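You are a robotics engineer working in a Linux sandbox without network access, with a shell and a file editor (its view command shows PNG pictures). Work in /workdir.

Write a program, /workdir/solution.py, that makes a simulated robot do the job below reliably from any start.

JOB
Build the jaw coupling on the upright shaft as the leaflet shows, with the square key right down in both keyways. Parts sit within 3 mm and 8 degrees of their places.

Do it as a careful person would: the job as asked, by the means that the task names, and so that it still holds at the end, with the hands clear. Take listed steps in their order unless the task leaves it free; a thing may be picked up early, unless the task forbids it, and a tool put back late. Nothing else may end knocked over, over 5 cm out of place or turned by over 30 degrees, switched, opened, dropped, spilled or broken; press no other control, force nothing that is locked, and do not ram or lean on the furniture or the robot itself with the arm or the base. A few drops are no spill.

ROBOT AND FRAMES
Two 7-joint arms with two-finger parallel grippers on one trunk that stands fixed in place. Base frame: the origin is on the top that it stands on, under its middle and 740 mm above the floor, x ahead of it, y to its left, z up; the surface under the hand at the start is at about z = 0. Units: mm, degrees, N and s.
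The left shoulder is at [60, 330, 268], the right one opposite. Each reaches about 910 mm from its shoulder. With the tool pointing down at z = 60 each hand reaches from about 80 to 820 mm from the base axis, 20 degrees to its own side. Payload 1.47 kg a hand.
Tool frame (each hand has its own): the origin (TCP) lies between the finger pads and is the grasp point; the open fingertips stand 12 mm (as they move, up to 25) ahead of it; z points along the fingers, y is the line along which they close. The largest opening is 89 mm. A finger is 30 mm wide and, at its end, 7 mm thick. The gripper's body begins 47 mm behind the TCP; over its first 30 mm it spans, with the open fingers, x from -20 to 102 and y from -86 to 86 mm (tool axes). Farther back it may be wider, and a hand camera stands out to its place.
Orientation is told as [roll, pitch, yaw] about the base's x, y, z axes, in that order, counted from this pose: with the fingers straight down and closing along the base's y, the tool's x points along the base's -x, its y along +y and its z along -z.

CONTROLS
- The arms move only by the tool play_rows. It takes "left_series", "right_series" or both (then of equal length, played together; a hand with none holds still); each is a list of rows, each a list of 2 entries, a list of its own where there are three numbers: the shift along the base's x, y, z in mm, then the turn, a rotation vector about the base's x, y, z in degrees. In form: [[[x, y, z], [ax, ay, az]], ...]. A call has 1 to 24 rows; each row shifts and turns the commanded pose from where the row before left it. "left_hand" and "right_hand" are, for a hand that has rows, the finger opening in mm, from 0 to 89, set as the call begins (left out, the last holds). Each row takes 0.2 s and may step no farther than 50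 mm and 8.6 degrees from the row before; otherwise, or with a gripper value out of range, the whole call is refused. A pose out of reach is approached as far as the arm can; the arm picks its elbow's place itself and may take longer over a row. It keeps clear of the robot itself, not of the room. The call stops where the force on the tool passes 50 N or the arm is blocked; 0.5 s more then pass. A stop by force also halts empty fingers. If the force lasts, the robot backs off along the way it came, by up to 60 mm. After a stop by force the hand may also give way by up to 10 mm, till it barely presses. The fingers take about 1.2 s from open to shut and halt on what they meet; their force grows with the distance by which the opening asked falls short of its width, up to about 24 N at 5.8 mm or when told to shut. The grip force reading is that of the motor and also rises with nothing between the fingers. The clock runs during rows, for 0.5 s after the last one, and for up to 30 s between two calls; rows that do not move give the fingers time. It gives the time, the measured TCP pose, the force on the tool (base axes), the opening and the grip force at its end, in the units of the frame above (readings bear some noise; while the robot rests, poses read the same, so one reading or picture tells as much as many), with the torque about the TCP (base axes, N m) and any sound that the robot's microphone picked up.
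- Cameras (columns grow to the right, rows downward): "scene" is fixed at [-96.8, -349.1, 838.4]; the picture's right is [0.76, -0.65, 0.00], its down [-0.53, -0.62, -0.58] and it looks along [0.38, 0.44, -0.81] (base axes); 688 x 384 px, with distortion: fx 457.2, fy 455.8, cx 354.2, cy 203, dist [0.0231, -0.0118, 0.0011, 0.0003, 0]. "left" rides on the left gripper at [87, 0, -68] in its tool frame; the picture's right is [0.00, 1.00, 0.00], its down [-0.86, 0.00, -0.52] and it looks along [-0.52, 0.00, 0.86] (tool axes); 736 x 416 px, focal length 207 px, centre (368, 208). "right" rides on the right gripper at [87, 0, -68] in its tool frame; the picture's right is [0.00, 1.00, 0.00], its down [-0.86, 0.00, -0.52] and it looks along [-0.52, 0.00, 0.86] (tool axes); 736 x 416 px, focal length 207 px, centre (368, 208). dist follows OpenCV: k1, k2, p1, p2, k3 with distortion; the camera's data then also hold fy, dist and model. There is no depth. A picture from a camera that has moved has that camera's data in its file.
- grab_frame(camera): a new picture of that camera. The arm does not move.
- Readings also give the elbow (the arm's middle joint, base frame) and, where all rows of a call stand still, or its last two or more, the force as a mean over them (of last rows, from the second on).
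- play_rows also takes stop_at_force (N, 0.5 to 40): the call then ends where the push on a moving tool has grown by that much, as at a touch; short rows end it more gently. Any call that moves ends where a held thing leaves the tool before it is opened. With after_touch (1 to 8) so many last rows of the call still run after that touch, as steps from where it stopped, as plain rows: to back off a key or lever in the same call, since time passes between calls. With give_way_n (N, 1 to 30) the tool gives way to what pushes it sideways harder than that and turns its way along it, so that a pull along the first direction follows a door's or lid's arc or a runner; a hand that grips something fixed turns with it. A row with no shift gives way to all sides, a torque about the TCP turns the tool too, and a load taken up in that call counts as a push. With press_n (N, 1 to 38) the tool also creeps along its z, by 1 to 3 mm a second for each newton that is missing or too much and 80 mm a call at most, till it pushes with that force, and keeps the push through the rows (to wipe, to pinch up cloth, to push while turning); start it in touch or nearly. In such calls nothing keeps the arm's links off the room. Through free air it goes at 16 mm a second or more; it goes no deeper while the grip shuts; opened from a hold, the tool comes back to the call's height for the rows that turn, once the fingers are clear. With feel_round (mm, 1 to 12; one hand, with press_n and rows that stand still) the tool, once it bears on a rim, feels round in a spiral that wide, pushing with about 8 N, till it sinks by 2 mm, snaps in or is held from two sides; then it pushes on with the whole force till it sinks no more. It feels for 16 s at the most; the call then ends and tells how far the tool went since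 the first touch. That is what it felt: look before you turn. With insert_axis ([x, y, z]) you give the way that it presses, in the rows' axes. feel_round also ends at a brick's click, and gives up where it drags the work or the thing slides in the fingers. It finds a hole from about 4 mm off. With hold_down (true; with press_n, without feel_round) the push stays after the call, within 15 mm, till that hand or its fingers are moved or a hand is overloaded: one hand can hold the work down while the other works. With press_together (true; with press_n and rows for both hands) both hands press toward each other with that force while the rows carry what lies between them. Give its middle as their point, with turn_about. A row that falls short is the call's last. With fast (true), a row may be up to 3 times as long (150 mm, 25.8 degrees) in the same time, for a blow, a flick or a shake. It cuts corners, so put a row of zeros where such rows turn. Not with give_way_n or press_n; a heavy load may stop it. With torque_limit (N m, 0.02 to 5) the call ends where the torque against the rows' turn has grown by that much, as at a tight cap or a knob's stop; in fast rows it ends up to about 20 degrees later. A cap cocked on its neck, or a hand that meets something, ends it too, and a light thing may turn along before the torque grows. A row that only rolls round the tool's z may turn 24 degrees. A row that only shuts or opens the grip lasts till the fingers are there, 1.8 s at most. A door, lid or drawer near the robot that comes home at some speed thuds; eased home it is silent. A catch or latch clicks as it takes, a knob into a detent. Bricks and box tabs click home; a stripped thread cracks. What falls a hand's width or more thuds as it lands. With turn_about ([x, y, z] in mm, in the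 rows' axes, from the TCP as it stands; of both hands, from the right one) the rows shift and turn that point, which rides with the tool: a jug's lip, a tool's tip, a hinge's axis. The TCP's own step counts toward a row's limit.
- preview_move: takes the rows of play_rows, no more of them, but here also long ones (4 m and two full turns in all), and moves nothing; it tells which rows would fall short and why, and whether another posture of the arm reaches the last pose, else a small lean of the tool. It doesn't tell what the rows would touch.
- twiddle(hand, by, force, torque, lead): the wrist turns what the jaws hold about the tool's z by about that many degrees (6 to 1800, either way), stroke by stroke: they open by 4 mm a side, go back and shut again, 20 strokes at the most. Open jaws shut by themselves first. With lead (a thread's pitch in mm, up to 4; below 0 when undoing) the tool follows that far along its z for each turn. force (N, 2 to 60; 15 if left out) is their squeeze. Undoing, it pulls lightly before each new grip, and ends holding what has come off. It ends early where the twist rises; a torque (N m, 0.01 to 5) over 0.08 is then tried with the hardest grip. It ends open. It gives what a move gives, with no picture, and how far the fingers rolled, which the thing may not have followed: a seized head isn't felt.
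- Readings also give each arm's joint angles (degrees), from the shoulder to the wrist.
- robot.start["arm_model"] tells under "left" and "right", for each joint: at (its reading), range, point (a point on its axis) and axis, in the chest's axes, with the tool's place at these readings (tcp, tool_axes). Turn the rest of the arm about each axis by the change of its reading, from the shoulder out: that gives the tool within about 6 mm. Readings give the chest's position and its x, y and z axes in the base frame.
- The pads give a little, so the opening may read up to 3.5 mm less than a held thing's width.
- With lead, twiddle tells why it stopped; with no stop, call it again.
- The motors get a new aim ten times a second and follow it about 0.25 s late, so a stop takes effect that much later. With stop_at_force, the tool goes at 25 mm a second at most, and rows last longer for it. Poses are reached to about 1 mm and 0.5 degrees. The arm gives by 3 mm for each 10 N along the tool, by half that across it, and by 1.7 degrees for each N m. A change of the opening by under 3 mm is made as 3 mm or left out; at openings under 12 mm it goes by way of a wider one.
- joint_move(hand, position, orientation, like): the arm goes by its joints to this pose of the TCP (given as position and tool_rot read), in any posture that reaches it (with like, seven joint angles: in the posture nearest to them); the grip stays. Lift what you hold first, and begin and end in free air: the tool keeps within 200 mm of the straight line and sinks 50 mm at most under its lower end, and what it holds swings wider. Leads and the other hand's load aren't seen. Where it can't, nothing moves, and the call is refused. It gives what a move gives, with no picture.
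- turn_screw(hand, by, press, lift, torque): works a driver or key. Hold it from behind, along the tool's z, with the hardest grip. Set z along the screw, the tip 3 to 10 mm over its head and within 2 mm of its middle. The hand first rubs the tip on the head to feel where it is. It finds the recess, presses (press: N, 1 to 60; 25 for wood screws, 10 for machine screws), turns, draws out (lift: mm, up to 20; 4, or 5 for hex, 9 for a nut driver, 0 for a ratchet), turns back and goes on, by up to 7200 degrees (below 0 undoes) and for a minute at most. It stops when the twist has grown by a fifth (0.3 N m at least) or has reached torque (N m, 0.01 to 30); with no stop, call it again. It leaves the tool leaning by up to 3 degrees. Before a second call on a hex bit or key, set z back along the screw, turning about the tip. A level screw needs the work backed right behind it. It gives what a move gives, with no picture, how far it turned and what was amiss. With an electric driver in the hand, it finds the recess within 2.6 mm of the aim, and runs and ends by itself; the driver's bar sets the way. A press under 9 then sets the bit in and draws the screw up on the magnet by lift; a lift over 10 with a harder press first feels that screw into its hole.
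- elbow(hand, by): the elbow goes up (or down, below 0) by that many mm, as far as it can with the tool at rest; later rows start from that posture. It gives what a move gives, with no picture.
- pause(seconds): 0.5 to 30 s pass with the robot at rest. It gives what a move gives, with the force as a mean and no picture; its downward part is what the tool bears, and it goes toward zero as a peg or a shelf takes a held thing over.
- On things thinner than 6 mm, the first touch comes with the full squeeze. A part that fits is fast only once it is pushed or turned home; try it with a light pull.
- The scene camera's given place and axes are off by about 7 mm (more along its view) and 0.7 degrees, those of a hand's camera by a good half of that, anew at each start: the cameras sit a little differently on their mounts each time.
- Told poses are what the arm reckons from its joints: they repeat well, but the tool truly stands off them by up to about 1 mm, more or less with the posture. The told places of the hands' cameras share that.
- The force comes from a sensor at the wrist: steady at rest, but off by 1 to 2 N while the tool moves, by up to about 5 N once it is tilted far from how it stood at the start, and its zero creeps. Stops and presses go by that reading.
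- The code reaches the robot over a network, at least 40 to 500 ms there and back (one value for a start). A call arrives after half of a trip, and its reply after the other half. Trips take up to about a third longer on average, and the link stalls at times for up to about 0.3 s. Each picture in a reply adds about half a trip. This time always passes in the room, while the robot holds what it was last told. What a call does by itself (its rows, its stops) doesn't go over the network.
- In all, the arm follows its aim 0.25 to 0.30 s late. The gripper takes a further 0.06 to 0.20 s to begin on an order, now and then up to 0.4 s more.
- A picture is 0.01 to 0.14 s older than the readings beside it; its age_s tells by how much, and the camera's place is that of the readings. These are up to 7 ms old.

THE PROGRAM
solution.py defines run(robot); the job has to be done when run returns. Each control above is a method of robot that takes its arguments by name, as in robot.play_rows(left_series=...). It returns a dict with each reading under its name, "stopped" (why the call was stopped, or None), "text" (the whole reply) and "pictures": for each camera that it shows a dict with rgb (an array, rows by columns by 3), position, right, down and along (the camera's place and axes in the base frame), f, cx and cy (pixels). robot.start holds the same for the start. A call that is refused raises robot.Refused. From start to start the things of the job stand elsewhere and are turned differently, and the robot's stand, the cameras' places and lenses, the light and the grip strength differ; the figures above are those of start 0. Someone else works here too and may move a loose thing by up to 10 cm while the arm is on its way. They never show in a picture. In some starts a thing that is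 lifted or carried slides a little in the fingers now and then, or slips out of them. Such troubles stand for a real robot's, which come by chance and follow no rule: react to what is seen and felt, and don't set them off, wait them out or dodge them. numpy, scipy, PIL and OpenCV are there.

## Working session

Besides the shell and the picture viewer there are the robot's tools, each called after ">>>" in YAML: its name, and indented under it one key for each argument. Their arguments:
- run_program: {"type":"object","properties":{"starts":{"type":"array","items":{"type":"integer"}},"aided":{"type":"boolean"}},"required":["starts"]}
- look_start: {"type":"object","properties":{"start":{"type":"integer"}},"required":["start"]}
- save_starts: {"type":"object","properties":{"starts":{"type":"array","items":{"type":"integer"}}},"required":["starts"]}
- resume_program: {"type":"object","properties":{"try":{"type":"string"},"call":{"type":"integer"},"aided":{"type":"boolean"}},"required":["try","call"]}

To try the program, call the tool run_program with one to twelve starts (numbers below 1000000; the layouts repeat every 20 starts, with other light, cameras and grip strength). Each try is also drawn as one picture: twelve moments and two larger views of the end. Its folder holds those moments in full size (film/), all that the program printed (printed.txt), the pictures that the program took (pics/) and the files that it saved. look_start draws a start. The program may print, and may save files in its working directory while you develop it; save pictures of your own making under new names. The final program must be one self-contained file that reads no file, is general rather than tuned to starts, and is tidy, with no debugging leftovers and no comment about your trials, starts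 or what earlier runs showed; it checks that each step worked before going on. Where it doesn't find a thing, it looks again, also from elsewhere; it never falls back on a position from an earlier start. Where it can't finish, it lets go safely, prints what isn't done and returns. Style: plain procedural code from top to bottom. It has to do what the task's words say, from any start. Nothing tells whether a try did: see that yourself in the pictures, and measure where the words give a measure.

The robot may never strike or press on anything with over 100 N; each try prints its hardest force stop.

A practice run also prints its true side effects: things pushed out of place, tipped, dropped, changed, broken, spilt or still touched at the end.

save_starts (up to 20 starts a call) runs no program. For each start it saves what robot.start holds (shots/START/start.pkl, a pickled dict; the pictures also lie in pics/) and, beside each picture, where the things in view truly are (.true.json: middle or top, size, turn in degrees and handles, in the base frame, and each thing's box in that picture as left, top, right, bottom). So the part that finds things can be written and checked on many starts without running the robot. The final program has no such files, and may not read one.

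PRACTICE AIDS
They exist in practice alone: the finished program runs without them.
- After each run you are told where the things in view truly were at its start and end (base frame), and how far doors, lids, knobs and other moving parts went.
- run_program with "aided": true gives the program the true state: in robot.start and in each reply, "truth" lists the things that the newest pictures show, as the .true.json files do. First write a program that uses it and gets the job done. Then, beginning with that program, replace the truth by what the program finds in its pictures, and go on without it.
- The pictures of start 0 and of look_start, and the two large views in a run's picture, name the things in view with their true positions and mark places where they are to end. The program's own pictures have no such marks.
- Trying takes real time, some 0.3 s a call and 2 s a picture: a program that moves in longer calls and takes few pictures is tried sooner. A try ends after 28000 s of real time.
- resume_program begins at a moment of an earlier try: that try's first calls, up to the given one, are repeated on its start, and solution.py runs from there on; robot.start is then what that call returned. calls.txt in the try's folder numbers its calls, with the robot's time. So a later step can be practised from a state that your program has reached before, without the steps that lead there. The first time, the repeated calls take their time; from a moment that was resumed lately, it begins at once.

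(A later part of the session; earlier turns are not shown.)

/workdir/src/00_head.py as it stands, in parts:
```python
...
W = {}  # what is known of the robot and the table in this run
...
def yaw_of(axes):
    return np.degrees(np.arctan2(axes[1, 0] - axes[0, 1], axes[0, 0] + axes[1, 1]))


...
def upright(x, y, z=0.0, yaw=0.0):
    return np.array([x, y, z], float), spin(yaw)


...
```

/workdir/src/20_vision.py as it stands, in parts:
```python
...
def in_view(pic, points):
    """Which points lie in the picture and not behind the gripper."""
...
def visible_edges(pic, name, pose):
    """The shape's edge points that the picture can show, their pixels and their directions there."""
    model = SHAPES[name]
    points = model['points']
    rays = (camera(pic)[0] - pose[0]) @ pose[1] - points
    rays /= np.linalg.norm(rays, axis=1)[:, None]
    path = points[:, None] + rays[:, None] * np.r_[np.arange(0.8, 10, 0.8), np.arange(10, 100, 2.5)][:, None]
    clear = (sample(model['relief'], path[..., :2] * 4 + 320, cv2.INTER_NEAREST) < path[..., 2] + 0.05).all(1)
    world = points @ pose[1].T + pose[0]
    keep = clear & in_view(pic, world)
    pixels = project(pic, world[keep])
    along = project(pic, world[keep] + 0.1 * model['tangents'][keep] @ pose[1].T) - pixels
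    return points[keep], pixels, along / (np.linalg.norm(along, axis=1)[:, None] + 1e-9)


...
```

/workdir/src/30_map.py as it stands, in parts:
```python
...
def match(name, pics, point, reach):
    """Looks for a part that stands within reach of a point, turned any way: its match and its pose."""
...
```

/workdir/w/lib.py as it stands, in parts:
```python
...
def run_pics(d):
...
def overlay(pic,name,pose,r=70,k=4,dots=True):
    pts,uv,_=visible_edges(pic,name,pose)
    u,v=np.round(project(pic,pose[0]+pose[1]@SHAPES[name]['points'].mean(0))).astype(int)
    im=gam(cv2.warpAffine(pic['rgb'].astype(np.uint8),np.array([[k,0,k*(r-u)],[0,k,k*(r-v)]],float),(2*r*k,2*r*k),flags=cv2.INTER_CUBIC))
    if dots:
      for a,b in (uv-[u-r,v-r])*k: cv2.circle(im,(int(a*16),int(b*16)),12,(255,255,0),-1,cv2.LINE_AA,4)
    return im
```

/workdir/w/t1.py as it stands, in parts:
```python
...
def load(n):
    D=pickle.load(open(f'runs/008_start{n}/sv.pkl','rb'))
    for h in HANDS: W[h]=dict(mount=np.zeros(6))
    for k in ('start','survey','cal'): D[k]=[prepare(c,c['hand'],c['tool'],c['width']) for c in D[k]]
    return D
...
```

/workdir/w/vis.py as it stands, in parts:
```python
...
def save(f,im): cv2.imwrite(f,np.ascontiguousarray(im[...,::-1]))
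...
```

```bash
cd /workdir && cat src/50_survey.py src/60_pick.py src/90_dev.py src/x2.py; cat w/lib.py w/show.py
```

```text
# ---------------------------------------------------------------- looking round

VIEWS = ((340, 330, 20), (340, 110, 20), (170, 110, 0))  # x, distance to the hand's side, pitch
MORE_VIEWS = ((250, 520, 0), (400, 450, 25), (420, 220, 25), (380, 0, 25), (240, 0, 0), (210, 140, -10))


def look_round(views):
    pics = []
    for hand in HANDS:
        park(other(hand))
        for view in views:
            if go(hand, side_pose(hand, *view)):
                pics.append(snap(hand))
    return pics


def view_pose(hand, point, wrist_turn, back, z, pitch=0.0):
    """A tool pose at height z that stands back from a point; with back = 87 the camera is right over it."""
    yaw = wrist_turn + 180 + bearing(hand, point)
    return tool_pose(np.r_[point[:2], z] + spin(yaw)[:, 0] * back, yaw, pitch)


def look_from(hand, poses):
    """Pictures from those of the poses that are safe and in reach."""
    return [snap(hand) for pose in poses if comfortable(hand, pose) and clearance(pose, outline(hand)) > 10
            and can_go(hand, pose) and go(hand, pose)]


def calibrate(hand):
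    """Measures the base, and how the camera sits on the hand, from pictures taken all round the shaft."""
    views = ((-110, 50, 140), (-70, 60, 200), (-40, 0, 150), (0, 0, 215), (40, 0, 150), (110, 50, 140))
    pics = look_from(hand, [view_pose(hand, W['base'][0], *view) for view in views])
    if len(pics) < 3:
        return False
    farthest = max(pics, key=lambda pic: pic['position'][2])
    pose = scan('round base', [farthest], W['base'], 14, blur=1.5)[1]
    pose = fit('round base', pics, pose, (20, 20, 0.01, 0.01, 0.01, 0.01), (12, 10, 8, 6, 4, 3, 2), True)
    pose = scan('base', pics, pose, 0, np.arange(0, 360, 3.0), 1.5)[1]
    pose = fit('base', pics, pose, ON_TABLE, (4, 3, 2, 1.5, 1.5), True)
    if scan('base', pics, pose)[0] < 0.4:
        W[hand]['mount'] = np.zeros(6)
        return False
    W['base'] = pose
    return True


def get_bearings(robot):
    """Finds the base, picks the hand that builds, calibrates both cameras and maps the table."""
    pics = [prepare(robot.start['pictures'][hand], hand, W[hand]['tool'], W[hand]['width']) for hand in HANDS]
    for views in (VIEWS, MORE_VIEWS):
        pics += look_round(views)
        W['base'] = find_base(pics)
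        if W['base'] is None:
            continue
        W['main'] = min(HANDS, key=lambda hand: apart(W[hand]['shoulder'], W['base'][0]))
        read_table(pics, [])
        park(other(W['main']))
        if calibrate(W['main']):
            helper = [pic for pic in pics if pic['hand'] != W['main']]
            fit('base', helper, W['base'], [0.01] * 6, (8, 6, 4, 3, 2, 1.5), True)
            read_table(pics, W['to do'])
            return
    raise GiveUp('the base with the shaft was not found')


# ---------------------------------------------------------------- finding and taking a part

# the width that the fingers close on, and the height of their tips over the part's foot
GRIP = {'spacer': (38, 1.5), 'grey hub': (58, 8), 'key': (8, 19), 'lying key': (8, 1.3), 'spider': (55.6, 6.5),
        'black hub': (58, 16)}
LEAST_MATCH = {'spacer': 0.35, 'grey hub': 0.28, 'key': 0.2, 'lying key': 0.25, 'spider': 0.35, 'black hub': 0.28}
HOVER = 45.0


def part_of(name):
    return 'key' if name == 'lying key' else name


def survey(views):
    read_table(look_round(views), W['to do'])


def look_at(name, point):
    """A near picture of a place on the table, from right above it where an arm can get there."""
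    height = SIZE[name][1]
    for back, pitch in ((87, 0), (40, 0), (0, 0), (0, -20), (-40, -25)):
        for hand in (W['main'], other(W['main'])):
            poses = [view_pose(hand, point, wrist_turn, back, z, pitch) for z in (height + 55, height + 95, height + 135)
                     for wrist_turn in (0, 45, -45, 90, -90, 130, -130)]
            poses = [pose for pose in poses if comfortable(hand, pose) and clearance(pose, hand_points(89)) > 15
                     and apart(pose[0], W[other(hand)]['shoulder']) > 240 and apart(pose[0], (0, 0)) > 110]
            for pose in poses[:3]:
                park(other(hand))
                if can_go(hand, pose) and go(hand, pose):
                    return snap(hand)
    return None


def locate(part):
    """The shape (for the key: standing or lying) and pose of a part on the table, and the picture that shows it."""
    for views in (None, VIEWS, VIEWS + MORE_VIEWS):
        if views:
            survey(views)
        for name, guess in W['places'].get(part, [])[:3]:
            pic = look_at(name, guess[0])
            if pic is None:
                continue
            names = ('key', 'lying key') if part == 'key' else (part,)
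            score, pose, name = max(((*match(name, [pic], guess[0], 10), name) for name in names), key=lambda t: t[0])
            log('locate', name, round(score, 2), pose[0][:2], round(yaw_of(pose[1]), 1))
            if score > LEAST_MATCH[name]:
                W['places'][part] = [(name, pose)]
                return name, pose, pic
    raise GiveUp(f'the {part} was not found')


def grasp_pose(name, pose, yaw, pitch=0.0, edge=0.0, shift=0.0):
    """The tool pose that grips a part. The point of the fingertips' edge that lies edge mm from their middle
    comes over the part's middle, or shift mm beside it."""
    width, height = GRIP[name]
    axes = tool_pose(pose[0], yaw, pitch)[1]
    point = pose[0] + UP * (height + (15 - abs(edge)) * abs(np.sin(np.radians(pitch)))) + spin(yaw)[:, 0] * shift
    return point - axes @ [edge, 0, fingertip(width)], axes


def grasp_yaws(name, pose):
    """The headings of the tool, counted from the part's own, at which the fingers meet the part squarely."""
    return np.arange(0, 360, {'key': 90, 'lying key': 180, 'spider': 60}.get(name, 15))


def opening(name):
    return GRIP[name][0] + 14


def fits(hand, name, pose, room=0.8):
    """Whether the hand, open or shut on the part, is clear of all else at this pose."""
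    return comfortable(hand, pose) and all(clearance(pose, hand_points(width)) > room
                                           for width in (GRIP[name][0], opening(name) + 3))


def choose(hand, name, pose, goals, styles=({},)):
    """The easiest way to take a part to one of some goal poses: the grasp's arguments and the goal, or None."""
    mark(name, pose, False)
    ways = []
    for style in styles:
        for yaw in grasp_yaws(name, pose):
            grasp = grasp_pose(name, pose, yaw + yaw_of(pose[1]), **style)
            if fits(hand, name, grasp):
                ends = [(compose(goal, compose(invert(pose), grasp)), goal) for goal in goals]
                ends = sorted(ends, key=lambda end: abs(twist(hand, end[0])))
                for release, goal in [end for end in ends[:3] if fits(hand, name, shifted(end[0], UP * end[1][0][2] * 0.7))][:1]:
                    effort = twist(hand, grasp) ** 2 + twist(hand, release) ** 2 + 900 * sum(map(abs, style.values()))
                    ways.append((effort, grasp, release, yaw, style, goal))
    mark(name, pose)
    if ways:
        park(other(hand))
    for _, grasp, release, yaw, style, goal in sorted(ways, key=lambda way: way[0])[:14]:
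        over = shifted(grasp, UP * HOVER)
        onward = route(hand, over, shifted(release, UP * HOVER), hand_points(opening(name)))
        if can_go(hand, over, [grasp, over] + thinned(onward, 9) + [release]):
            return dict(hand=hand, yaw=yaw, style=style, goal=goal)
    return None


def take(way, name, pose, pic):
    """Picks a part up; False if it is no longer there or is not gripped as it should be."""
    hand, pics = way['hand'], [pic]

    def grasp():
        return grasp_pose(name, pose, way['yaw'] + yaw_of(pose[1]), **way['style'])

    def look_again():
        pics.append(snap(hand))
        score, seen = scan(name, pics[-1:], pose, 3.6)
        log('again', round(score, 2), seen[0] - pose[0])
        if score < 0.7 * LEAST_MATCH[name]:
            return None
        if apart(seen[0], pose[0]) > 2.5 or pics[0]['hand'] != hand:
            del pics[:-1]
        return fit(name, pics, seen)

    set_fingers(hand, opening(name))
    if not go(hand, shifted(grasp(), UP * HOVER)):
        return False
    pose = look_again()
    if pose is None:
        return False
    play(hand, line(W[hand]['aim'], shifted(grasp(), UP * (HOVER - 5))))
    arrived = feel_to(hand, shifted(grasp(), UP * 6), 4.0, 6.0) and feel_to(hand, grasp(), 1.5, 6.0)
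    pose = look_again() if arrived else None
    if pose is not None:
        before = fit(name, pics[-1:], pose)
        set_fingers(hand, 0)
        pic = snap(hand)
        after = fit(name, [pic], scan(name, [pic], before, 2.4, (-4, 0, 4))[1])
        pose = (pose[0] + after[0] - before[0], after[1] @ before[1].T @ pose[1])
        W[hand]['held'] = (name, compose(invert(W[hand]['tool']), pose))
        W[hand]['seen'] = in_hand(name, pic, after)
        log('took', name, W[hand]['width'], 'grip', W[hand]['held'][1][0], 'seen', W[hand]['seen'][0], 'yaw', round(wrap(yaw_of(pose[1]) - heading(W[hand]['tool']), 30), 1), round(scan(name, [pic], after)[0], 2))
        if holding(hand):
            mark(name, pose, False)
            rise(hand, 12, 4.0)
            return rise(hand, HOVER - 12)
        let_go(hand)
    rise(hand, HOVER)
    return False


def in_hand(name, pic, pose):
    """Refines the pose of a held part on one picture, and gives it in the tool frame."""
    tool = pic['tool']
    return compose(invert(tool), fit(name, [pic], pose, (3, 1, 6, 1, 3, 3), (2, 1.5, 1.5, 1.5), frame=tool[1]))


def check_grip(hand):
    """Looks at the held part and follows it if it has slid. False if it is lost or cannot be made out."""
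    arm = W[hand]
    if not holding(hand):
        return False
    name, grip = arm['held']
    pic = snap(hand)
    before = compose(pic['tool'], arm['seen'])
    score, rough = max((scan(name, [pic], shifted(before, -UP * drop), 2.4, np.arange(-12, 13, 3.0))
                        for drop in np.arange(-3, 15, 1.2)), key=lambda t: t[0])
    tries = [in_hand(name, pic, start) for start in (before, rough)]
    scores = [scan(name, [pic], compose(pic['tool'], seen))[0] for seen in tries]
    seen = tries[int(scores[1] > scores[0] + 0.02)]
    points = SHAPES[name]['points']
    pixels = [project(pic, points @ pose[1].T + pose[0]) for pose in (before, compose(pic['tool'], seen))]
    slid = np.linalg.norm(pixels[1] - pixels[0], axis=1).mean()
    log('grip', np.array(scores) * 100, 'px', slid, seen[0] - arm['seen'][0], turn_between(arm['seen'][1], seen[1]))
    if slid > 0.8:
        arm['held'] = (name, (grip[0] + seen[0] - arm['seen'][0], seen[1] @ arm['seen'][1].T @ grip[1]))
        arm['seen'] = seen
    return max(scores) > 0.6 * LEAST_MATCH[name]


def holding(hand):
    return -4.5 < W[hand]['width'] - GRIP[W[hand]['held'][0]][0] < 2.5


def let_go(hand):
    set_fingers(hand, opening(W[hand]['held'][0]))
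    W[hand]['held'] = None


import pickle, time
np.set_printoptions(precision=1, suppress=True, linewidth=200, legacy='1.25')
META = dict(pics=[], events=[])
def log(*a):
    print(f"[{W.get('calls',0)}]", *[round(float(x), 2) if isinstance(x, (float, np.floating)) else x for x in a])
_snap = snap
def snap(hand):
    import inspect
    pic = _snap(hand)
    META['pics'].append(dict(hand=hand, tool=pic['tool'], width=pic['width'], position=pic['position'], sum=pic['rgb'].sum(dtype=float), tag=[f.function for f in inspect.stack()[1:4]], held=W[hand]['held'], call=W['calls']))
    return pic
class Counted:
    def __init__(s, r): s.r = r; s.start = r.start; s.Refused = r.Refused
    def __getattr__(s, k):
        def f(**a):
            W['calls'] = W.get('calls', 0) + 1
            r = getattr(s.r, k)(**a); W['last'] = r
            if k != 'preview_move' and ('fall short' in r['text'] or 'fell short' in r['text'] or (r.get('stopped') and 'stop_at_force' not in a and 'press_n' not in a)): log('!!', k, r.get('stopped'), [l[:200] for l in r['text'].split('\n') if 'short' in l])
            return r
        return f
def dump():
    META.update(mount={h: W[h]['mount'] for h in HANDS}, base=W.get('base'))
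    pickle.dump(META, open('meta.pkl', 'wb'))
    pickle.dump({k: v for k, v in W.items() if k not in ('robot', 'last')}, open('W.pkl', 'wb'))
SEAT={'spacer':(62,97),'grey hub':(72,97),'key':(72,97),'spider':(97,110),'black hub':(97,110)}
def put(name):
    h=W['main'];b=W['base'];z,entry=SEAT[name]
    set_fingers(h,89)
    nm,pose,pic=locate(name)
    goals=[compose(b,upright(12 if name=='key' else 0,0,z,y)) for y in range(0,360,max(15,SYMMETRY[name]))]
    way=choose(h,nm,pose,goals)
    if not way: raise GiveUp('no way')
    if not take(way,nm,pose,pic): raise GiveUp('not taken')
    goal=way['goal']
    def at(zz): 
        p=compose(shifted(goal,UP*(zz-z)),invert(W[h]['held'][1])); return tool_pose(p[0],heading(p))
    go(h,at(entry+20));square_up(h)
    if not check_grip(h): raise GiveUp('lost')
    play(h,line(W[h]['aim'],at(entry+6),3))
    pic=snap(h);tool=W[h]['tool'];grip=W[h]['held'][1]
    bb=fit('base',[pic],b)
    log('hover base',(bb[0]-b[0])@tool[1],'tool-aim',tool[0]-W[h]['aim'][0],turn_between(W[h]['aim'][1],tool[1]))
    end={'key':92,'spider':104.5}.get(name,z-4)
    ok=feel_to(h,at(end),1.0,5)
    r=note(W['robot'].pause(seconds=0.5))
    log('down',ok,'foot z',compose(W[h]['tool'],grip)[0]-b[0],r[h+'_contact_force']);snap(h)
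    let_go(h);rise(h,50,8);W['top']=max(W['top'],z+SIZE[name][1]);W['to do'].remove(name)
    set_fingers(h,89)
    pics=look_from(h,[view_pose(h,b[0],*v) for v in ((-60,60,W['top']+45),(60,60,W['top']+45))])
    f=fit(name,pics,scan(name,pics,goal,1.2,np.arange(-9,10,1.5))[1],(5,5,5,2,2,5))
    log('seated',scan(name,pics,f)[0],f[0]-b[0],wrap(yaw_of(f[1])-yaw_of(goal[1])),lean_of(f[1]))
def run(robot):
    wake(Counted(robot)); W['to do']=['spacer','grey hub','key','spider','black hub']
    try:
        get_bearings(robot)
        log(W['main'],W['base'][0],W['left']['mount'],W['right']['mount'])
        for name in list(W['to do']): put(name)
    except GiveUp as e: print(e)
    finally: dump()
import sys,glob,pickle,time,json,os; sys.path.insert(0,'/workdir/w')
import vis
from vis import grid as mosaic, save, gam
for f in sorted(glob.glob('/workdir/src/[0-8]*.py')): exec(open(f).read())
np.set_printoptions(precision=2,suppress=True,linewidth=200,legacy='1.25')
for h in HANDS: W[h]=dict(mount=np.zeros(6),shoulder=np.array([60,330 if h=='left' else -330,268.]))
CAM=np.array([[0,1,0],[-0.8572,0,-0.515],[-0.515,0,0.8572]])
def run_pics(d):
    out=[]
    meta=pickle.load(open(d+'/meta.pkl','rb')) if os.path.exists(d+'/meta.pkl') else None
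    for f in sorted(glob.glob(d+'/pics/*.png')):
        if 'scene' in f: continue
        c=vis.load(f);h=f.split('_')[-1][:-4]
        A=np.array([c['right'],c['down'],c['along']]).T@CAM
        p=prepare(c,h,(c['position']-A@[87,0,-68],A),89);p['file']=os.path.basename(f)
        if meta:
            for m in meta['pics']:
                if np.abs(m['position']-p['position']).max()<0.06 and m['hand']==h and abs(m['sum']-p['rgb'].sum(dtype=float))<1: p.update(tool=m['tool'],width=m['width'],tag=m.get('tag'))
        out.append(p)
    if meta:
        for h in HANDS: W[h]['mount']=meta['mount'][h]
        W['base']=meta['base']
    return out
def overlay(pic,name,pose,r=70,k=4,dots=True):
    pts,uv,_=visible_edges(pic,name,pose)
    u,v=np.round(project(pic,pose[0]+pose[1]@SHAPES[name]['points'].mean(0))).astype(int)
    im=gam(cv2.warpAffine(pic['rgb'].astype(np.uint8),np.array([[k,0,k*(r-u)],[0,k,k*(r-v)]],float),(2*r*k,2*r*k),flags=cv2.INTER_CUBIC))
    if dots:
      for a,b in (uv-[u-r,v-r])*k: cv2.circle(im,(int(a*16),int(b*16)),12,(255,255,0),-1,cv2.LINE_AA,4)
    return im
exec(open('w/lib.py').read())
# usage: show.py run first last [r k]
d='runs/'+sys.argv[1];P=run_pics(d);a,b=int(sys.argv[2]),int(sys.argv[3])
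ims=[]
for p in P:
    n=int(p['file'][:3]) if p['file'][3]=='_' else int(p['file'][:4])
    if a<=n<=b:
        im=gam(cv2.resize(p['rgb'][10:290,228:508].astype(np.uint8),None,fx=1.7,fy=1.7,interpolation=cv2.INTER_CUBIC)).copy()
        cv2.putText(im,p['file'][:-4]+' '+str((p.get('tag') or [''])[0]),(5,20),0,.6,(255,255,0),2);ims.append(im)
save('w/a.png',mosaic(ims,4))
```

```bash
cd /workdir && ls runs/011_start60 runs/011_start60/pics && cat runs/011_start60/printed.txt && tail -60 runs/011_start60/calls.txt | cut -c1-150
```

```text
runs/011_start60:
W.pkl
calls.txt
film
film.png
meta.pkl
pics
printed.txt
solution.py

runs/011_start60/pics:
000_left.json
000_left.png
000_right.json
000_right.png
000_scene.json
000_scene.png
008_left.json
008_left.png
012_left.json
012_left.png
015_left.json
015_left.png
022_right.json
022_right.png
025_right.json
025_right.png
029_right.json
029_right.png
037_left.json
037_left.png
040_left.json
040_left.png
045_left.json
045_left.png
048_left.json
048_left.png
053_left.json
053_left.png
058_left.json
058_left.png
063_left.json
063_left.png
069_left.json
069_left.png
074_left.json
074_left.png
077_left.json
077_left.png
083_left.json
083_left.png
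085_left.json
085_left.png
091_left.json
091_left.png
099_left.json
099_left.png
104_left.json
104_left.png
108_left.json
108_left.png
114_left.json
114_left.png
119_left.json
119_left.png
122_left.json
122_left.png
129_left.json
129_left.png
131_left.json
131_left.png
136_left.json
136_left.png
143_left.json
143_left.png
147_left.json
147_left.png
153_left.json
153_left.png
160_right.json
160_right.png
164_right.json
164_right.png
169_left.json
169_left.png
172_left.json
172_left.png
175_left.json
175_left.png
181_right.json
181_right.png
184_right.json
184_right.png
188_right.json
188_right.png
195_left.json
195_left.png
199_left.json
199_left.png
204_left.json
204_left.png
207_left.json
207_left.png
213_left.json
213_left.png
215_left.json
215_left.png
219_left.json
219_left.png
226_left.json
226_left.png
231_left.json
231_left.png
236_left.json
236_left.png
240_left.json
240_left.png
245_left.json
245_left.png
248_left.json
248_left.png
254_left.json
254_left.png
256_left.json
256_left.png
260_left.json
260_left.png
267_left.json
267_left.png
271_left.json
271_left.png
276_left.json
276_left.png
281_left.json
281_left.png
285_left.json
285_left.png
288_left.json
288_left.png
295_left.json
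295_left.png
297_left.json
297_left.png
300_left.json
300_left.png
308_left.json
308_left.png
312_left.json
312_left.png
[47] left [334.9 100.9  -0. ] [  2.4   1.4 -12.2  -0.5   0.2  -0.1] [ -3.3   1.8 -10.3   0.2  -0.3  -0.2]
[51] locate spacer 0.81 [453.7  42.9] -0.8
[56] again 0.63 [0. 0. 0.]
[60] again 0.56 [0. 0. 0.]
[63] took spacer 38.0 grip [-0.5 -0.5 26. ] seen [-1.6 -0.8 26.4] yaw 7.2 0.56
[68] grip [59.2 59.3] px 1.05 [-0.5  0.4 -0.4] [-0.  -2.5 -0.2]
[70] hover base [0.1 0.1 0. ] tool-aim [-0.2  0.1 -1. ] [0.1 0.1 0.2]
[73] down False foot z [-0.9  0.1 62.6] [-0.7, 0.6, 0.3]
[85] seated 0.53 [-0.3  0.1 62.1] 9.6 2.51
[89] locate grey hub 0.6 [282.9 238. ] -41.1
[94] again 0.47 [0. 0. 0.]
[98] again 0.52 [0. 0. 0.]
[101] took grey hub 58.0 grip [-0.3 -0.7 29.1] seen [-0.5 -0.9 29.5] yaw 15.0 0.53
[107] grip [52.1 52. ] px 2.3 [-0.9  1.1 -0.2] [ 0.  -0.5  0.1]
[109] hover base [ 0.3 -0.  -0. ] tool-aim [0.1 0.4 0.5] [0. 0. 0.]
[112] down False foot z [-0.   0.5 72.5] [-0.7, 0.1, -2.2]
[123] seated 0.58 [ 0.5 -0.3 71.5] -0.08 0.81
[128] locate lying key 0.22 [460.8 172. ] 55.5
[134] locate lying key 0.13 [ 372.4 -664.2] -2.8
[138] locate lying key 0.17 [ 373.4 -667.6] 1.0
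[165] locate lying key 0.26 [460.6 172.1] 55.8
[169] again 0.34 [-2.4 -3.6  0. ]
[173] again 0.18 [-2.4 -3.6  0. ]
[176] took lying key 8.0 grip [-5.6  0.1 25.5] seen [-5.2  0.1 25.2] yaw -2.2 0.16
[182] grip [35.5 41.4] px 2.69 [ 2.1  0.  -4.2] [ 0.2 -1.8 -6.1]
[184] hover base [-0.2 -0.2 -0. ] tool-aim [ 0.6 -0.1  2.5] [-0.  -0.3  0.4]
[186] down False foot z [-12.2  -0.1 105.7] [-0.4, 0.0, 0.3]
[198] seated 0.2 [-13.4  -1.6  73.6] -8.38 3.26
[203] locate spider 0.76 [ 230.8 -209.8] 45.5
[207] again 0.68 [0.  1.2 0. ]
[211] again 0.62 [0. 0. 0.]
[214] took spider 55.5 grip [-0.4  0.4 28.1] seen [ 0.4 -0.  27.5] yaw -0.1 0.61
[220] grip [58.6 58.6] px 0.65 [-0.1 -0.2  0.5] [-0.   0.1  0.6]
[222] hover base [ 0.2  0.2 -0. ] tool-aim [ 0.2  0.1 -0.3] [0.2 0.  0.1]
[224] down False foot z [  0.5   0.  108.6] [-0.8, 1.0, 0.6]
[236] seated 0.78 [-0.7 -0.3 98.1] -1.29 1.04
[240] locate black hub 0.54 [ 212.4 -100.3] 153.0
[245] again 0.62 [1.2 0.  0. ]
[249] again 0.52 [0. 0. 0.]
[252] took black hub 58.0 grip [-0.6  0.2 37.1] seen [-2.3  0.2 37.9] yaw -15.0 0.48
[258] grip [55.  55.1] px 1.68 [ 1.1 -1.  -0.2] [0.5 0.9 0. ]
[260] hover base [0.  0.2 0. ] tool-aim [0.  0.2 0.4] [-0.1  0.1  0.2]
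[262] down False foot z [ 0.4 -0.3 99.3] [-0.7, 0.2, -2.6]
[274] seated 0.67 [-0.3 -0.1 99.3] -0.81 0.22
215 330.2 s play_rows
216 331.6 s play_rows
217 334.9 s play_rows
218 336.1 s joint_move
219 337.1 s joint_move
220 337.3 s grab_frame
221 339.3 s play_rows
222 339.5 s grab_frame
223 342.6 s play_rows
224 343.8 s pause
225 344.0 s grab_frame
226 345.6 s play_rows
227 347.9 s play_rows
228 349.4 s play_rows
229 349.6 s preview_move
230 352.0 s play_rows
231 353.2 s joint_move
232 353.4 s grab_frame
233 353.7 s preview_move
234 358.1 s play_rows
235 359.6 s joint_move
236 359.8 s grab_frame
237 361.1 s play_rows
238 361.3 s preview_move
239 364.9 s play_rows
240 365.1 s grab_frame
241 365.7 s preview_move
242 367.2 s play_rows
243 369.0 s play_rows
244 369.9 s joint_move
245 370.1 s grab_frame
246 371.2 s play_rows
247 373.7 s play_rows
248 375.2 s play_rows
249 375.4 s grab_frame
250 377.9 s play_rows
251 379.0 s play_rows
252 379.2 s grab_frame
253 380.7 s play_rows
254 382.0 s play_rows
255 384.6 s play_rows
256 385.8 s joint_move
257 386.7 s joint_move
258 386.9 s grab_frame
259 388.9 s play_rows
260 389.1 s grab_frame
261 394.1 s play_rows
262 395.3 s pause
263 395.5 s grab_frame
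264 397.1 s play_rows
265 399.3 s play_rows
266 400.8 s play_rows
267 401.0 s preview_move
268 403.6 s play_rows
269 404.9 s joint_move
270 405.1 s grab_frame
271 405.4 s preview_move
272 409.8 s play_rows
273 411.3 s joint_move
274 411.5 s grab_frame
```

View /workdir/start0/pics/000_scene.png

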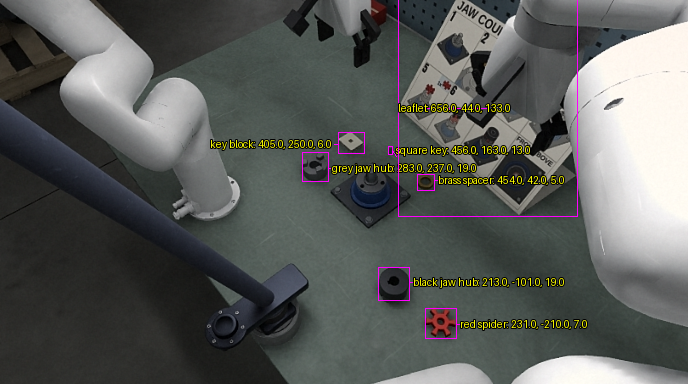

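```bash
cd /workdir && cat > w/k1.py <<'E'
exec(open('w/lib.py').read())
P=run_pics('runs/011_start60')
ims=[]
for p in P:
    n=int(p['file'][:3])
    if n in (8,12,114,153,169,172,199,204,207,213,215,226):
        pose=upright(456,163,0,145)
        if n>=213: pose=upright(335,101,80,0)
        im=overlay(p,'key',pose,r=40,k=5,dots=False).copy()
        cv2.putText(im,p['file'][:-4],(5,20),0,.6,(255,255,0),2);ims.append(im)
save('w/a.png',mosaic(ims,4))
E
python3 w/k1.py
```

```text
(no output)
```

View /workdir/w/a.png

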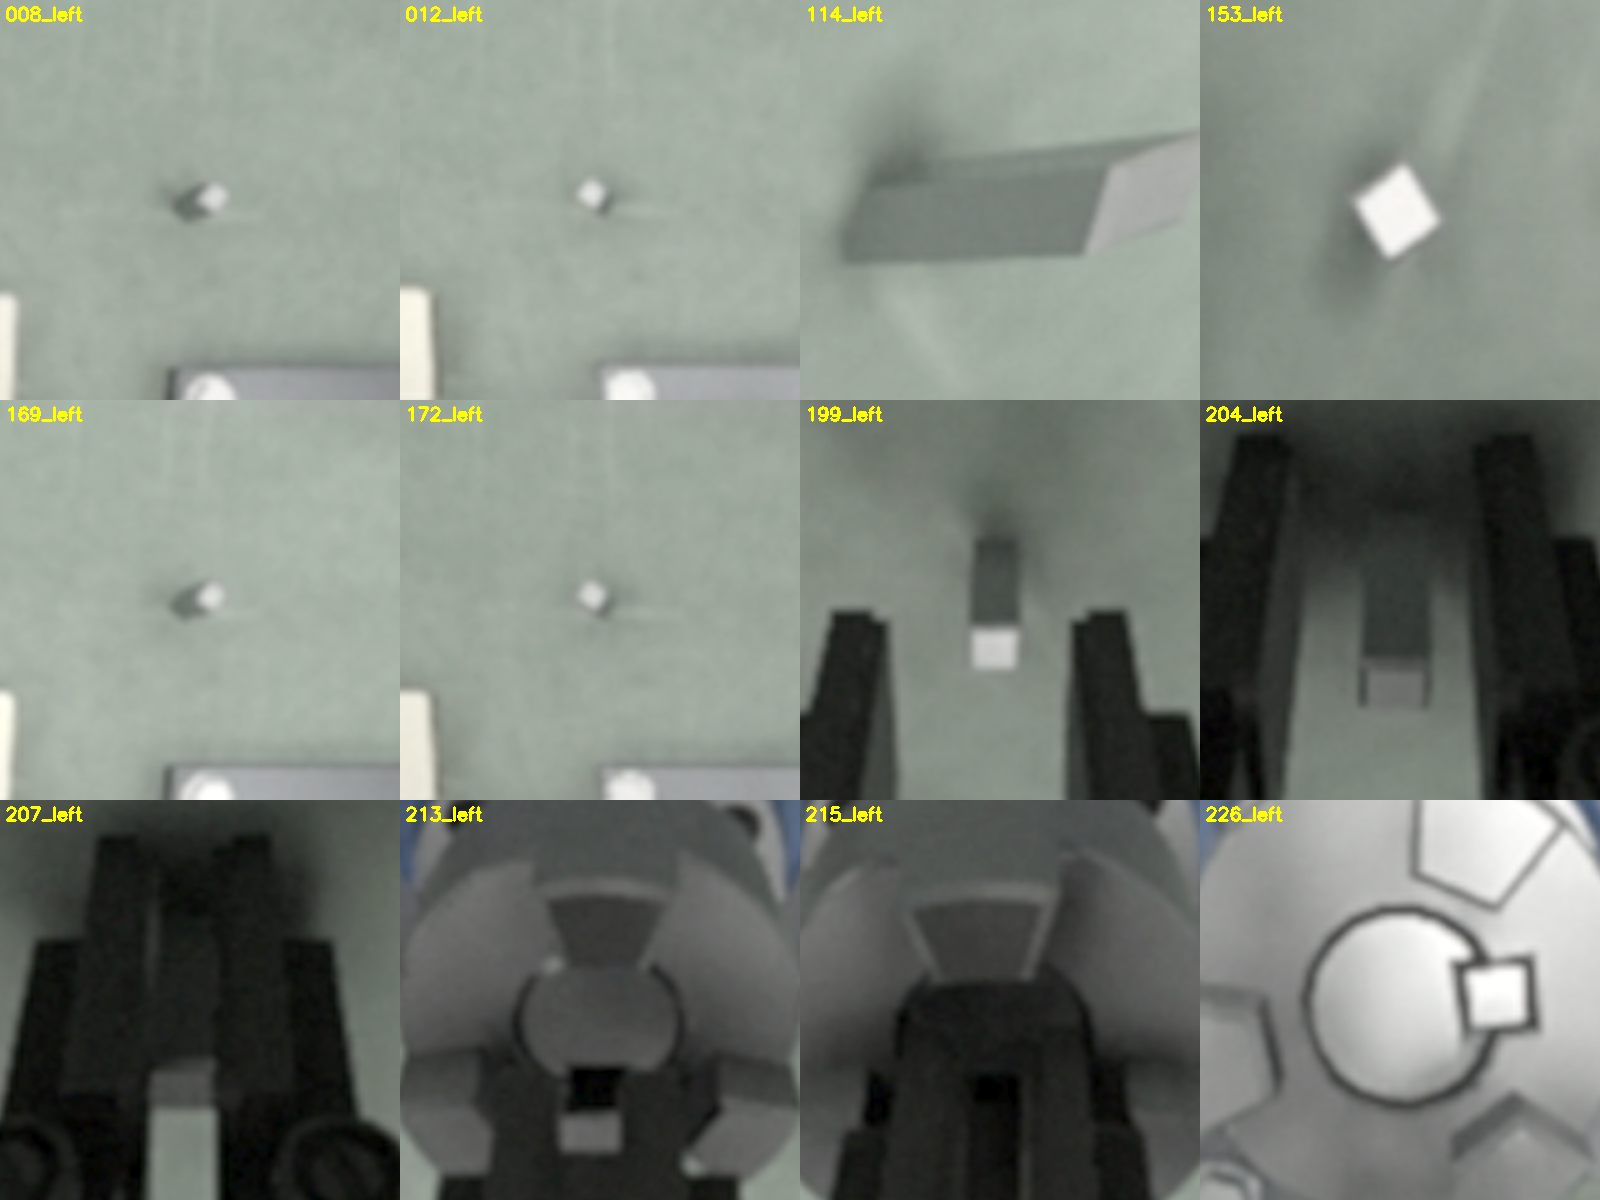

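```bash
cd /workdir && cat > w/k2.py <<'E'
exec(open('w/lib.py').read())
P=run_pics('runs/011_start60')
Wd=pickle.load(open('runs/011_start60/W.pkl','rb'))
for l in Wd['log']: print(l)
D={int(p['file'][:3]):p for p in P if 'left' in p['file']}
ims=[]
for ns in ([153],[199],[204],[153,199],[8,12]):
    pics=[D[n] for n in ns]
    for name in ('key','lying key'):
        s,p=match(name,pics,np.array([456,163,0.]),6)
        print(ns,name,round(s,2),p[0],round(yaw_of(p[1]),1),[len(visible_edges(q,name,p)[0]) for q in pics])
        ims.append(overlay(pics[-1],name,p,r=40,k=5))
save('w/a.png',mosaic(ims,4))
E
python3 w/k2.py
```

```text
[('key block', 0.34, [400.0, 248.0]), ('key block', 0.18, [450.0, 45.0])]
[('spacer', 0.7, [453.0, 43.0]), ('spacer', 0.0, [464.0, 9.0]), ('spacer', -0.0, [446.0, 78.0])]
[('grey hub', 0.56, [283.0, 239.0]), ('grey hub', 0.32, [212.0, -100.0]), ('grey hub', 0.23, [233.0, -209.0]), ('grey hub', 0.13, [397.0, 249.0])]
[('spider', 0.48, [231.0, -210.0]), ('spider', 0.04, [220.0, -173.0]), ('spider', 0.04, [189.0, -212.0])]
[('black hub', 0.6, [212.0, -100.0]), ('black hub', 0.44, [283.0, 238.0]), ('black hub', 0.22, [230.0, -207.0]), ('black hub', 0.17, [404.0, 252.0])]
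[('key block', 0.7, [404.0, 251.0]), ('key block', 0.05, [615.0, -711.0])]
[('key', 0.25, [456.0, 164.0]), ('key', 0.21, [385.0, -658.0]), ('lying key', 0.21, [383.0, -667.0]), ('lying key', 0.11, [457.0, 172.0]), ('key', 0.05, [378.0, -709.0]), ('lying key', 0.04, [550.0, -703.0]), ('key', 0.0, [523.0, -697.0]), ('lying key', -0.13, [550.0, -724.0])]
[('spider', 0.5, [230.0, -209.0]), ('spider', 0.04, [241.0, -246.0]), ('spider', 0.03, [205.0, -233.0])]
[('black hub', 0.59, [212.0, -100.0]), ('black hub', 0.17, [230.0, -208.0]), ('black hub', 0.13, [413.0, 241.0]), ('black hub', 0.01, [444.0, -719.0])]
[('key block', 0.7, [405.0, 251.0]), ('key block', 0.0, [436.0, -716.0])]
[('key', 0.37, [456.0, 164.0]), ('key', 0.33, [497.0, -715.0]), ('key', 0.3, [623.0, -675.0]), ('key', 0.25, [487.0, -680.0]), ('lying key', 0.16, [380.0, -661.0]), ('lying key', 0.15, [458.0, 173.0]), ('lying key', 0.07, [496.0, -710.0]), ('lying key', 0.01, [473.0, -666.0])]
[153] key 0.05 [464.07 166.06  -0.  ] 81.4 [101]
[153] lying key 0.17 [452.12 157.71   0.  ] 56.4 [58]
[199] key 0.58 [455.49 163.82   0.  ] 57.0 [105]
[199] lying key 0.45 [456.56 165.78   0.  ] -127.0 [98]
[204] key 0.19 [462.86 157.09  -0.  ] 89.9 [33]
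[204] lying key 0.19 [460.72 157.25  -0.  ] 60.0 [36]
[153, 199] key 0.38 [456.04 164.81   0.  ] 143.9 [93, 106]
[153, 199] lying key 0.35 [456.58 165.78   0.  ] -127.0 [58, 98]
[8, 12] key 0.1 [461.28 168.1    0.  ] 25.3 [105, 100]
[8, 12] lying key 0.03 [449.8  159.38   0.  ] -138.8 [98, 99]
```

View /workdir/w/a.png

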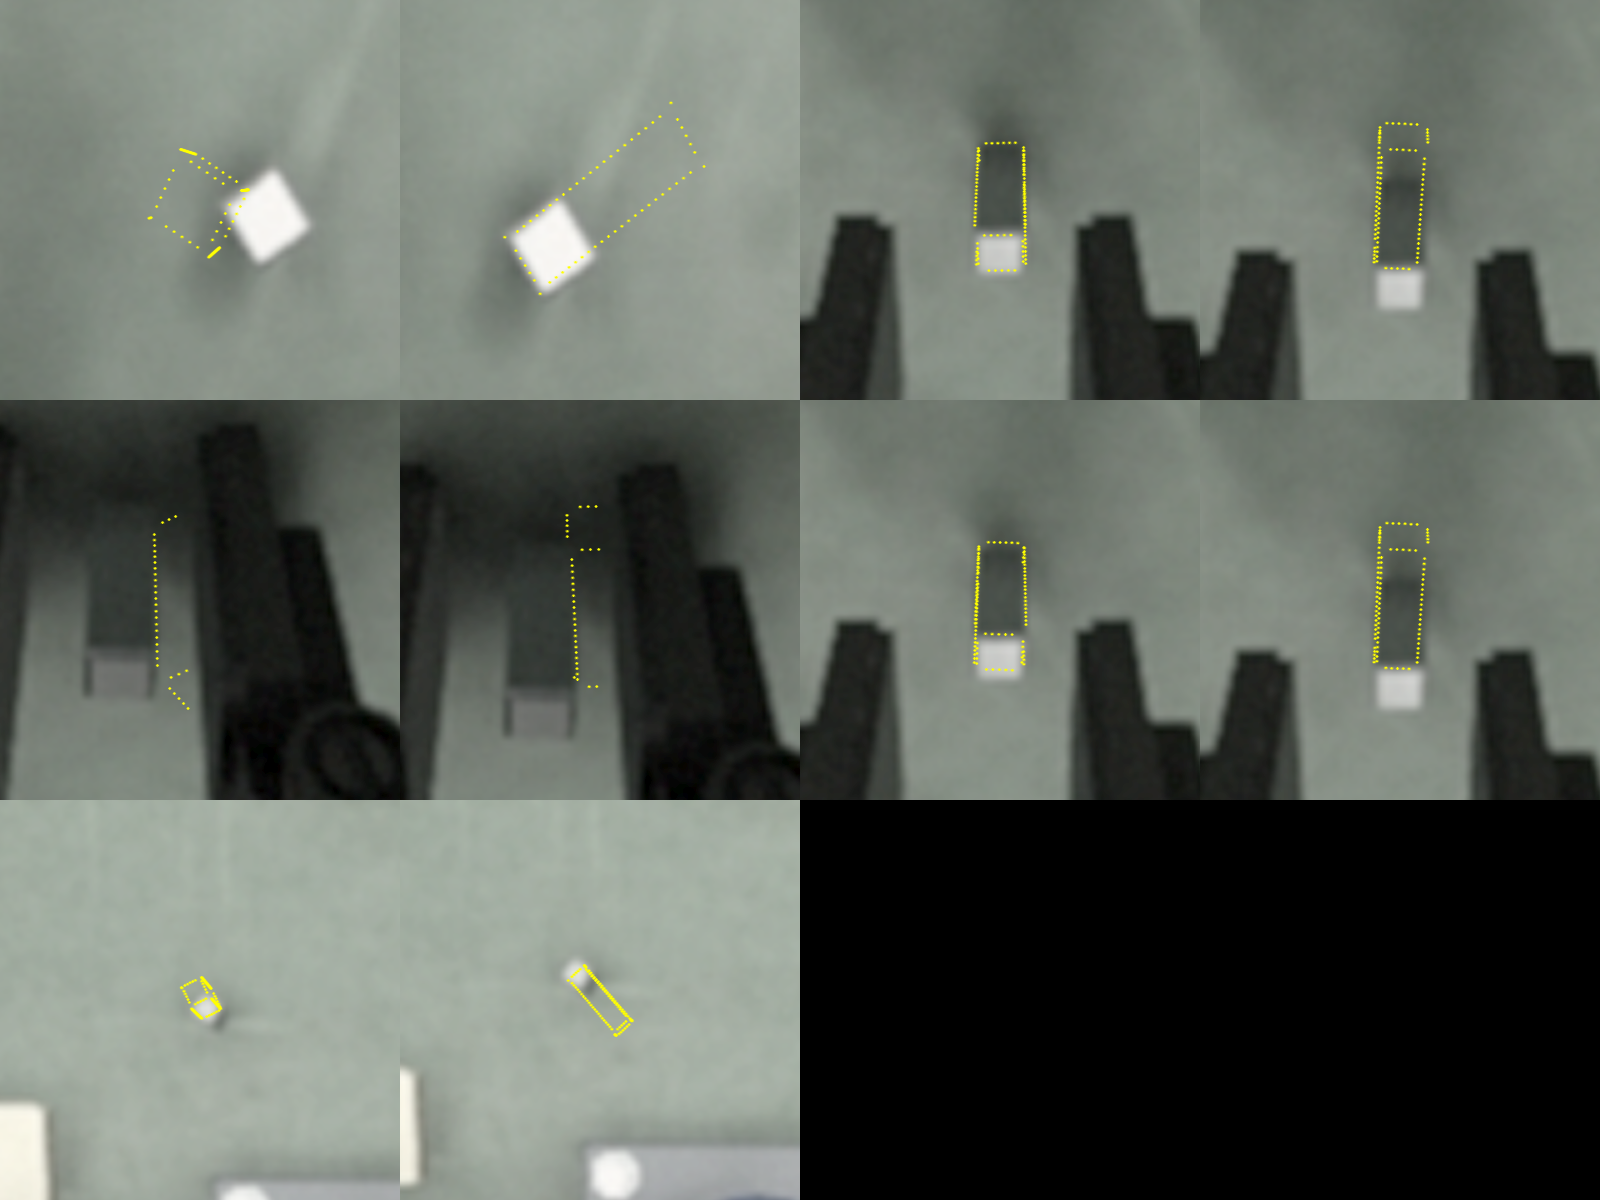

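```bash
cd /workdir && python3 - <<'E'
import re
s=open('src/20_vision.py').read()
s=s.replace("""    keep = clear & in_view(pic, world)
""","""    keep = clear & in_view(pic, world) & (np.abs(np.sum(rays * model['tangents'], 1)) < 0.93)
""")
open('src/20_vision.py','w').write(s)
E
python3 w/k2.py | tail -10; cat w/t3.py; python3 - <<'E'
import pickle,numpy as np
T=pickle.load(open('/workdir/w/truth0.pkl','rb'))
print(type(T)); k=list(T)[0] if isinstance(T,dict) else 0
print(T[k])
E
```

```text
[153] key 0.63 [456.1  164.22   0.  ] 145.4 [26]
[153] lying key 0.2 [452.28 157.64   0.  ] 57.8 [54]
[199] key 0.58 [455.49 163.82   0.  ] 57.0 [105]
[199] lying key 0.45 [456.56 165.78   0.  ] -127.0 [98]
[204] key 0.19 [462.86 157.09  -0.  ] 89.9 [33]
[204] lying key 0.19 [460.72 157.25  -0.  ] 60.0 [36]
[153, 199] key 0.63 [455.87 164.3    0.  ] 147.2 [26, 104]
[153, 199] lying key 0.35 [456.56 165.79   0.  ] -126.9 [54, 98]
[8, 12] key 0.16 [455.73 164.33   0.  ] 24.2 [103, 32]
[8, 12] lying key 0.02 [461.75 170.97   0.  ] 51.7 [98, 83]
exec(open('w/t1.py').read().split("if __name__")[0]); exec(open('src/30_map.py').read())
M=pickle.load(open('w/mounts.pkl','rb'))
TN={'spacer':'brass spacer','grey hub':'grey jaw hub','key':'square key','lying key':'square key','spider':'red spider','black hub':'black jaw hub'}
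ims=[]
for n in map(int,sys.argv[1:]):
    D=load(n)
    for h in HANDS: W[h]['mount']=M[n,h][0]; W[h]['shoulder']=np.array([60,330 if h=='left' else -330,268.])
    W['base']=M[n,'right'][1];W['log']=[]
    pics=D['survey']+D['start'];t=time.time()
    read_table(pics,list(SIZE))
    print(n,round(time.time()-t,1),{k:int(apart(v[0][1][0],D['truth'][TN[k]]['centre'])) if v else None for k,v in W['places'].items()})
    print('    ',D['truth']['square key']['centre'],W['log'][-1][:5])
    ims.append(cv2.applyColorMap((np.sqrt(np.maximum(W['fixed'],W['loose'])/270)*255).astype(np.uint8)[::-1,::-1],cv2.COLORMAP_TURBO)[...,::-1])
save('w/a.png',mosaic(ims,3))
<class 'dict'>
{'brass spacer': {'name': 'brass spacer', 'centre': [454.0, 42.0, 5.0], 'size': [38.0, 38.0, 10.0], 'yaw': 77.0, 'tilt': 0, 'foot_top_z': [0.0, 10.0], 'box': [440, 163, 458, 180]}, 'grey jaw hub': {'name': 'grey jaw hub', 'centre': [283.0, 237.0, 19.0], 'size': [58.0, 58.0, 38.0], 'yaw': 49.0, 'tilt': 0, 'foot_top_z': [0.0, 38.0], 'box': [553, 65, 607, 104]}, 'square key': {'name': 'square key', 'centre': [456.0, 163.0, 13.0], 'size': [8.0, 8.0, 25.0], 'yaw': 145.0, 'tilt': 0, 'foot_top_z': [0.0, 25.0], 'box': [498, 170, 508, 178]}, 'red spider': {'name': 'red spider', 'centre': [231.0, -210.0, 7.0], 'size': [56.0, 54.0, 13.0], 'yaw': -164.0, 'tilt': 0, 'foot_top_z': [0.0, 13.0], 'box': [311, 27, 345, 69]}, 'black jaw hub': {'name': 'black jaw hub', 'centre': [213.0, -101.0, 19.0], 'size': [58.0, 58.0, 38.0], 'yaw': -114.0, 'tilt': 0, 'foot_top_z': [0.0, 38.0], 'box': [376, 7, 414, 57]}, 'key block': {'name': 'key block', 'centre': [405.0, 250.0, 6.0], 'size': [50.0, 40.0, 11.0], 'yaw': -90.0, 'tilt': 0, 'foot_top_z': [0.0, 11.0], 'box': [533, 140, 567, 160]}, 'leaflet': {'name': 'leaflet', 'centre': [656.0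, 44.0, 133.0], 'size': [420.0, 193.0, 265.0], 'yaw': -95.0, 'tilt': 0, 'foot_top_z': [0.0, 265.0], 'box': [354, 205, 570, 354]}}
```

```bash
cd /workdir && python3 - <<'E'
import pickle,numpy as np
T=pickle.load(open('/workdir/w/truth0.pkl','rb'))
for n in range(20):
    print(n,*[f"{k.split()[-1][:3] if 'hub' not in k else k[:4]}({v['centre'][0]:.0f},{v['centre'][1]:.0f})" for k,v in T[n].items()])
E
cat w/t1.py; ls shots/0 shots/0/pics 2>/dev/null | head -30
```

```text
0 spa(454,42) grey(283,237) key(456,163) spi(231,-210) blac(213,-101) blo(405,250) lea(656,44)
1 spa(180,-374) grey(135,-192) key(235,-135) spi(301,-395) blac(384,-581) blo(355,-100) lea(624,-336)
2 spa(328,75) grey(345,226) key(252,-13) spi(438,-186) blac(343,-270) blo(405,50) lea(621,-128)
3 spa(98,-42) grey(183,270) key(393,183) spi(397,-21) blac(211,-257) blo(355,100) lea(581,-21)
4 spa(285,122) grey(211,143) key(492,219) spi(179,-152) blac(470,-233) blo(405,150) lea(637,57)
5 spa(247,16) grey(434,-205) key(476,-46) spi(266,-403) blac(409,-474) blo(355,-100) lea(635,-190)
6 spa(477,-93) grey(467,206) key(292,9) spi(141,13) blac(338,-239) blo(405,50) lea(643,-43)
7 spa(127,-26) grey(314,104) key(153,-85) spi(256,-490) blac(79,-201) lea(489,-187) blo(305,-50)
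8 spa(469,-68) grey(315,126) key(500,160) spi(368,-161) blac(250,-114) blo(405,150) lea(656,-68)
9 spa(466,70) grey(215,75) key(483,125) spi(465,-160) blac(182,-175) blo(405,150) lea(687,90)
10 spa(143,56) grey(416,-2) key(407,265) spi(440,-254) blac(355,-121) blo(355,200) lea(643,137)
11 spa(227,5) grey(228,248) key(435,130) spi(303,-224) blac(449,12) blo(405,250) lea(707,87)
12 spa(472,-139) grey(371,181) key(257,51) spi(407,-261) blac(210,-116) blo(405,50) lea(651,-201)
13 spa(472,-58) grey(346,226) key(351,162) spi(364,-274) blac(420,-172) blo(405,150) lea(680,-78)
14 spa(478,-67) grey(410,170) key(441,-4) spi(208,-147) blac(281,-243) blo(405,50) lea(693,-198)
15 spa(214,-291) grey(237,-140) key(450,-141) spi(493,-475) blac(475,-215) blo(405,-100) lea(685,-310)
16 spa(307,-162) grey(493,238) key(306,176) spi(176,15) blac(216,-286) blo(289,145) lea(629,-36)
17 spa(265,153) grey(145,88) key(254,12) spi(449,-180) blac(321,-134) blo(405,150) lea(706,50)
18 spa(294,115) grey(110,-4) key(414,149) spi(218,-192) blac(473,-151) blo(355,100) lea(656,-68)
19 spa(354,-122) grey(322,201) key(470,205) spi(283,-162) blac(179,-59) blo(405,150) lea(614,-93)
import sys,glob,pickle,time; sys.path.insert(0,'w')
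from vis import grid as mosaic, save, gam
for f in ('00_head','10_shapes','20_vision'): exec(open(f'src/{f}.py').read())
np.set_printoptions(precision=2,suppress=True,linewidth=200,legacy='1.25')
def load(n):
    D=pickle.load(open(f'runs/008_start{n}/sv.pkl','rb'))
    for h in HANDS: W[h]=dict(mount=np.zeros(6))
    for k in ('start','survey','cal'): D[k]=[prepare(c,c['hand'],c['tool'],c['width']) for c in D[k]]
    return D
def overlay(pic,name,pose,r=70,k=4,dots=True):
    pts,uv,_=visible_edges(pic,name,pose)
    u,v=np.round(project(pic,pose[0]+pose[1]@SHAPES[name]['points'].mean(0))).astype(int)
    im=gam(cv2.warpAffine(pic['rgb'].astype(np.uint8),np.array([[k,0,k*(r-u)],[0,k,k*(r-v)]],float),(2*r*k,2*r*k),flags=cv2.INTER_CUBIC))
    if dots:
      for a,b in (uv-[u-r,v-r])*k: cv2.circle(im,(int(a*16),int(b*16)),12,(255,255,0),-1,cv2.LINE_AA,4)
    return im
STARTS=(41,43,45,47,48,51,54,55,56,57)
if __name__=='__main__':
  M={}
  for n in STARTS:
    D=load(n);t=time.time()
    L=level(D['survey'],25)
    b=cv2.GaussianBlur(L[...,3],(0,0),12);i=np.unravel_index(b.argmax(),b.shape);p=grid(0)[i]
    s,pose=scan('round base',D['survey'],upright(*p),32,blur=2.0);p=pose[0]
    print(n,D['shaft'],p,b.max(),round(s,2),round(time.time()-t,1))
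    for h in HANDS:
        if n==47 and h=='left': M[n,h]=(np.zeros(6),None); continue
        pics=[c for c in D['cal'] if c['hand']==h];t=time.time()
        s,pose=scan('round base',pics[:1],upright(*p),14,blur=1.5)
        pose=fit('round base',pics,pose,(20,20,.01,.01,.01,.01),(10,8,6,4,3,2),True)
        s,pose=scan('base',pics,pose,0,np.arange(0,360,3.),1.5)
        pose=fit('base',pics,pose,ON_TABLE,(4,3,2,1.5,1.5),True)
        print('  ',h,pose[0],round(yaw_of(pose[1]),2),W[h]['mount'],'%.2f'%s,np.array([scan('base',pics,pose,0,[y])[0] for y in (0,90,180,270)]),round(time.time()-t,1))
        M[n,h]=(W[h]['mount'],pose)
  pickle.dump(M,open('w/mounts.pkl','wb'))
shots/0:
pics
start.pkl

shots/0/pics:
000_left.json
000_left.png
000_left.true.json
000_right.json
000_right.png
000_right.true.json
000_scene.json
000_scene.png
000_scene.true.json
```

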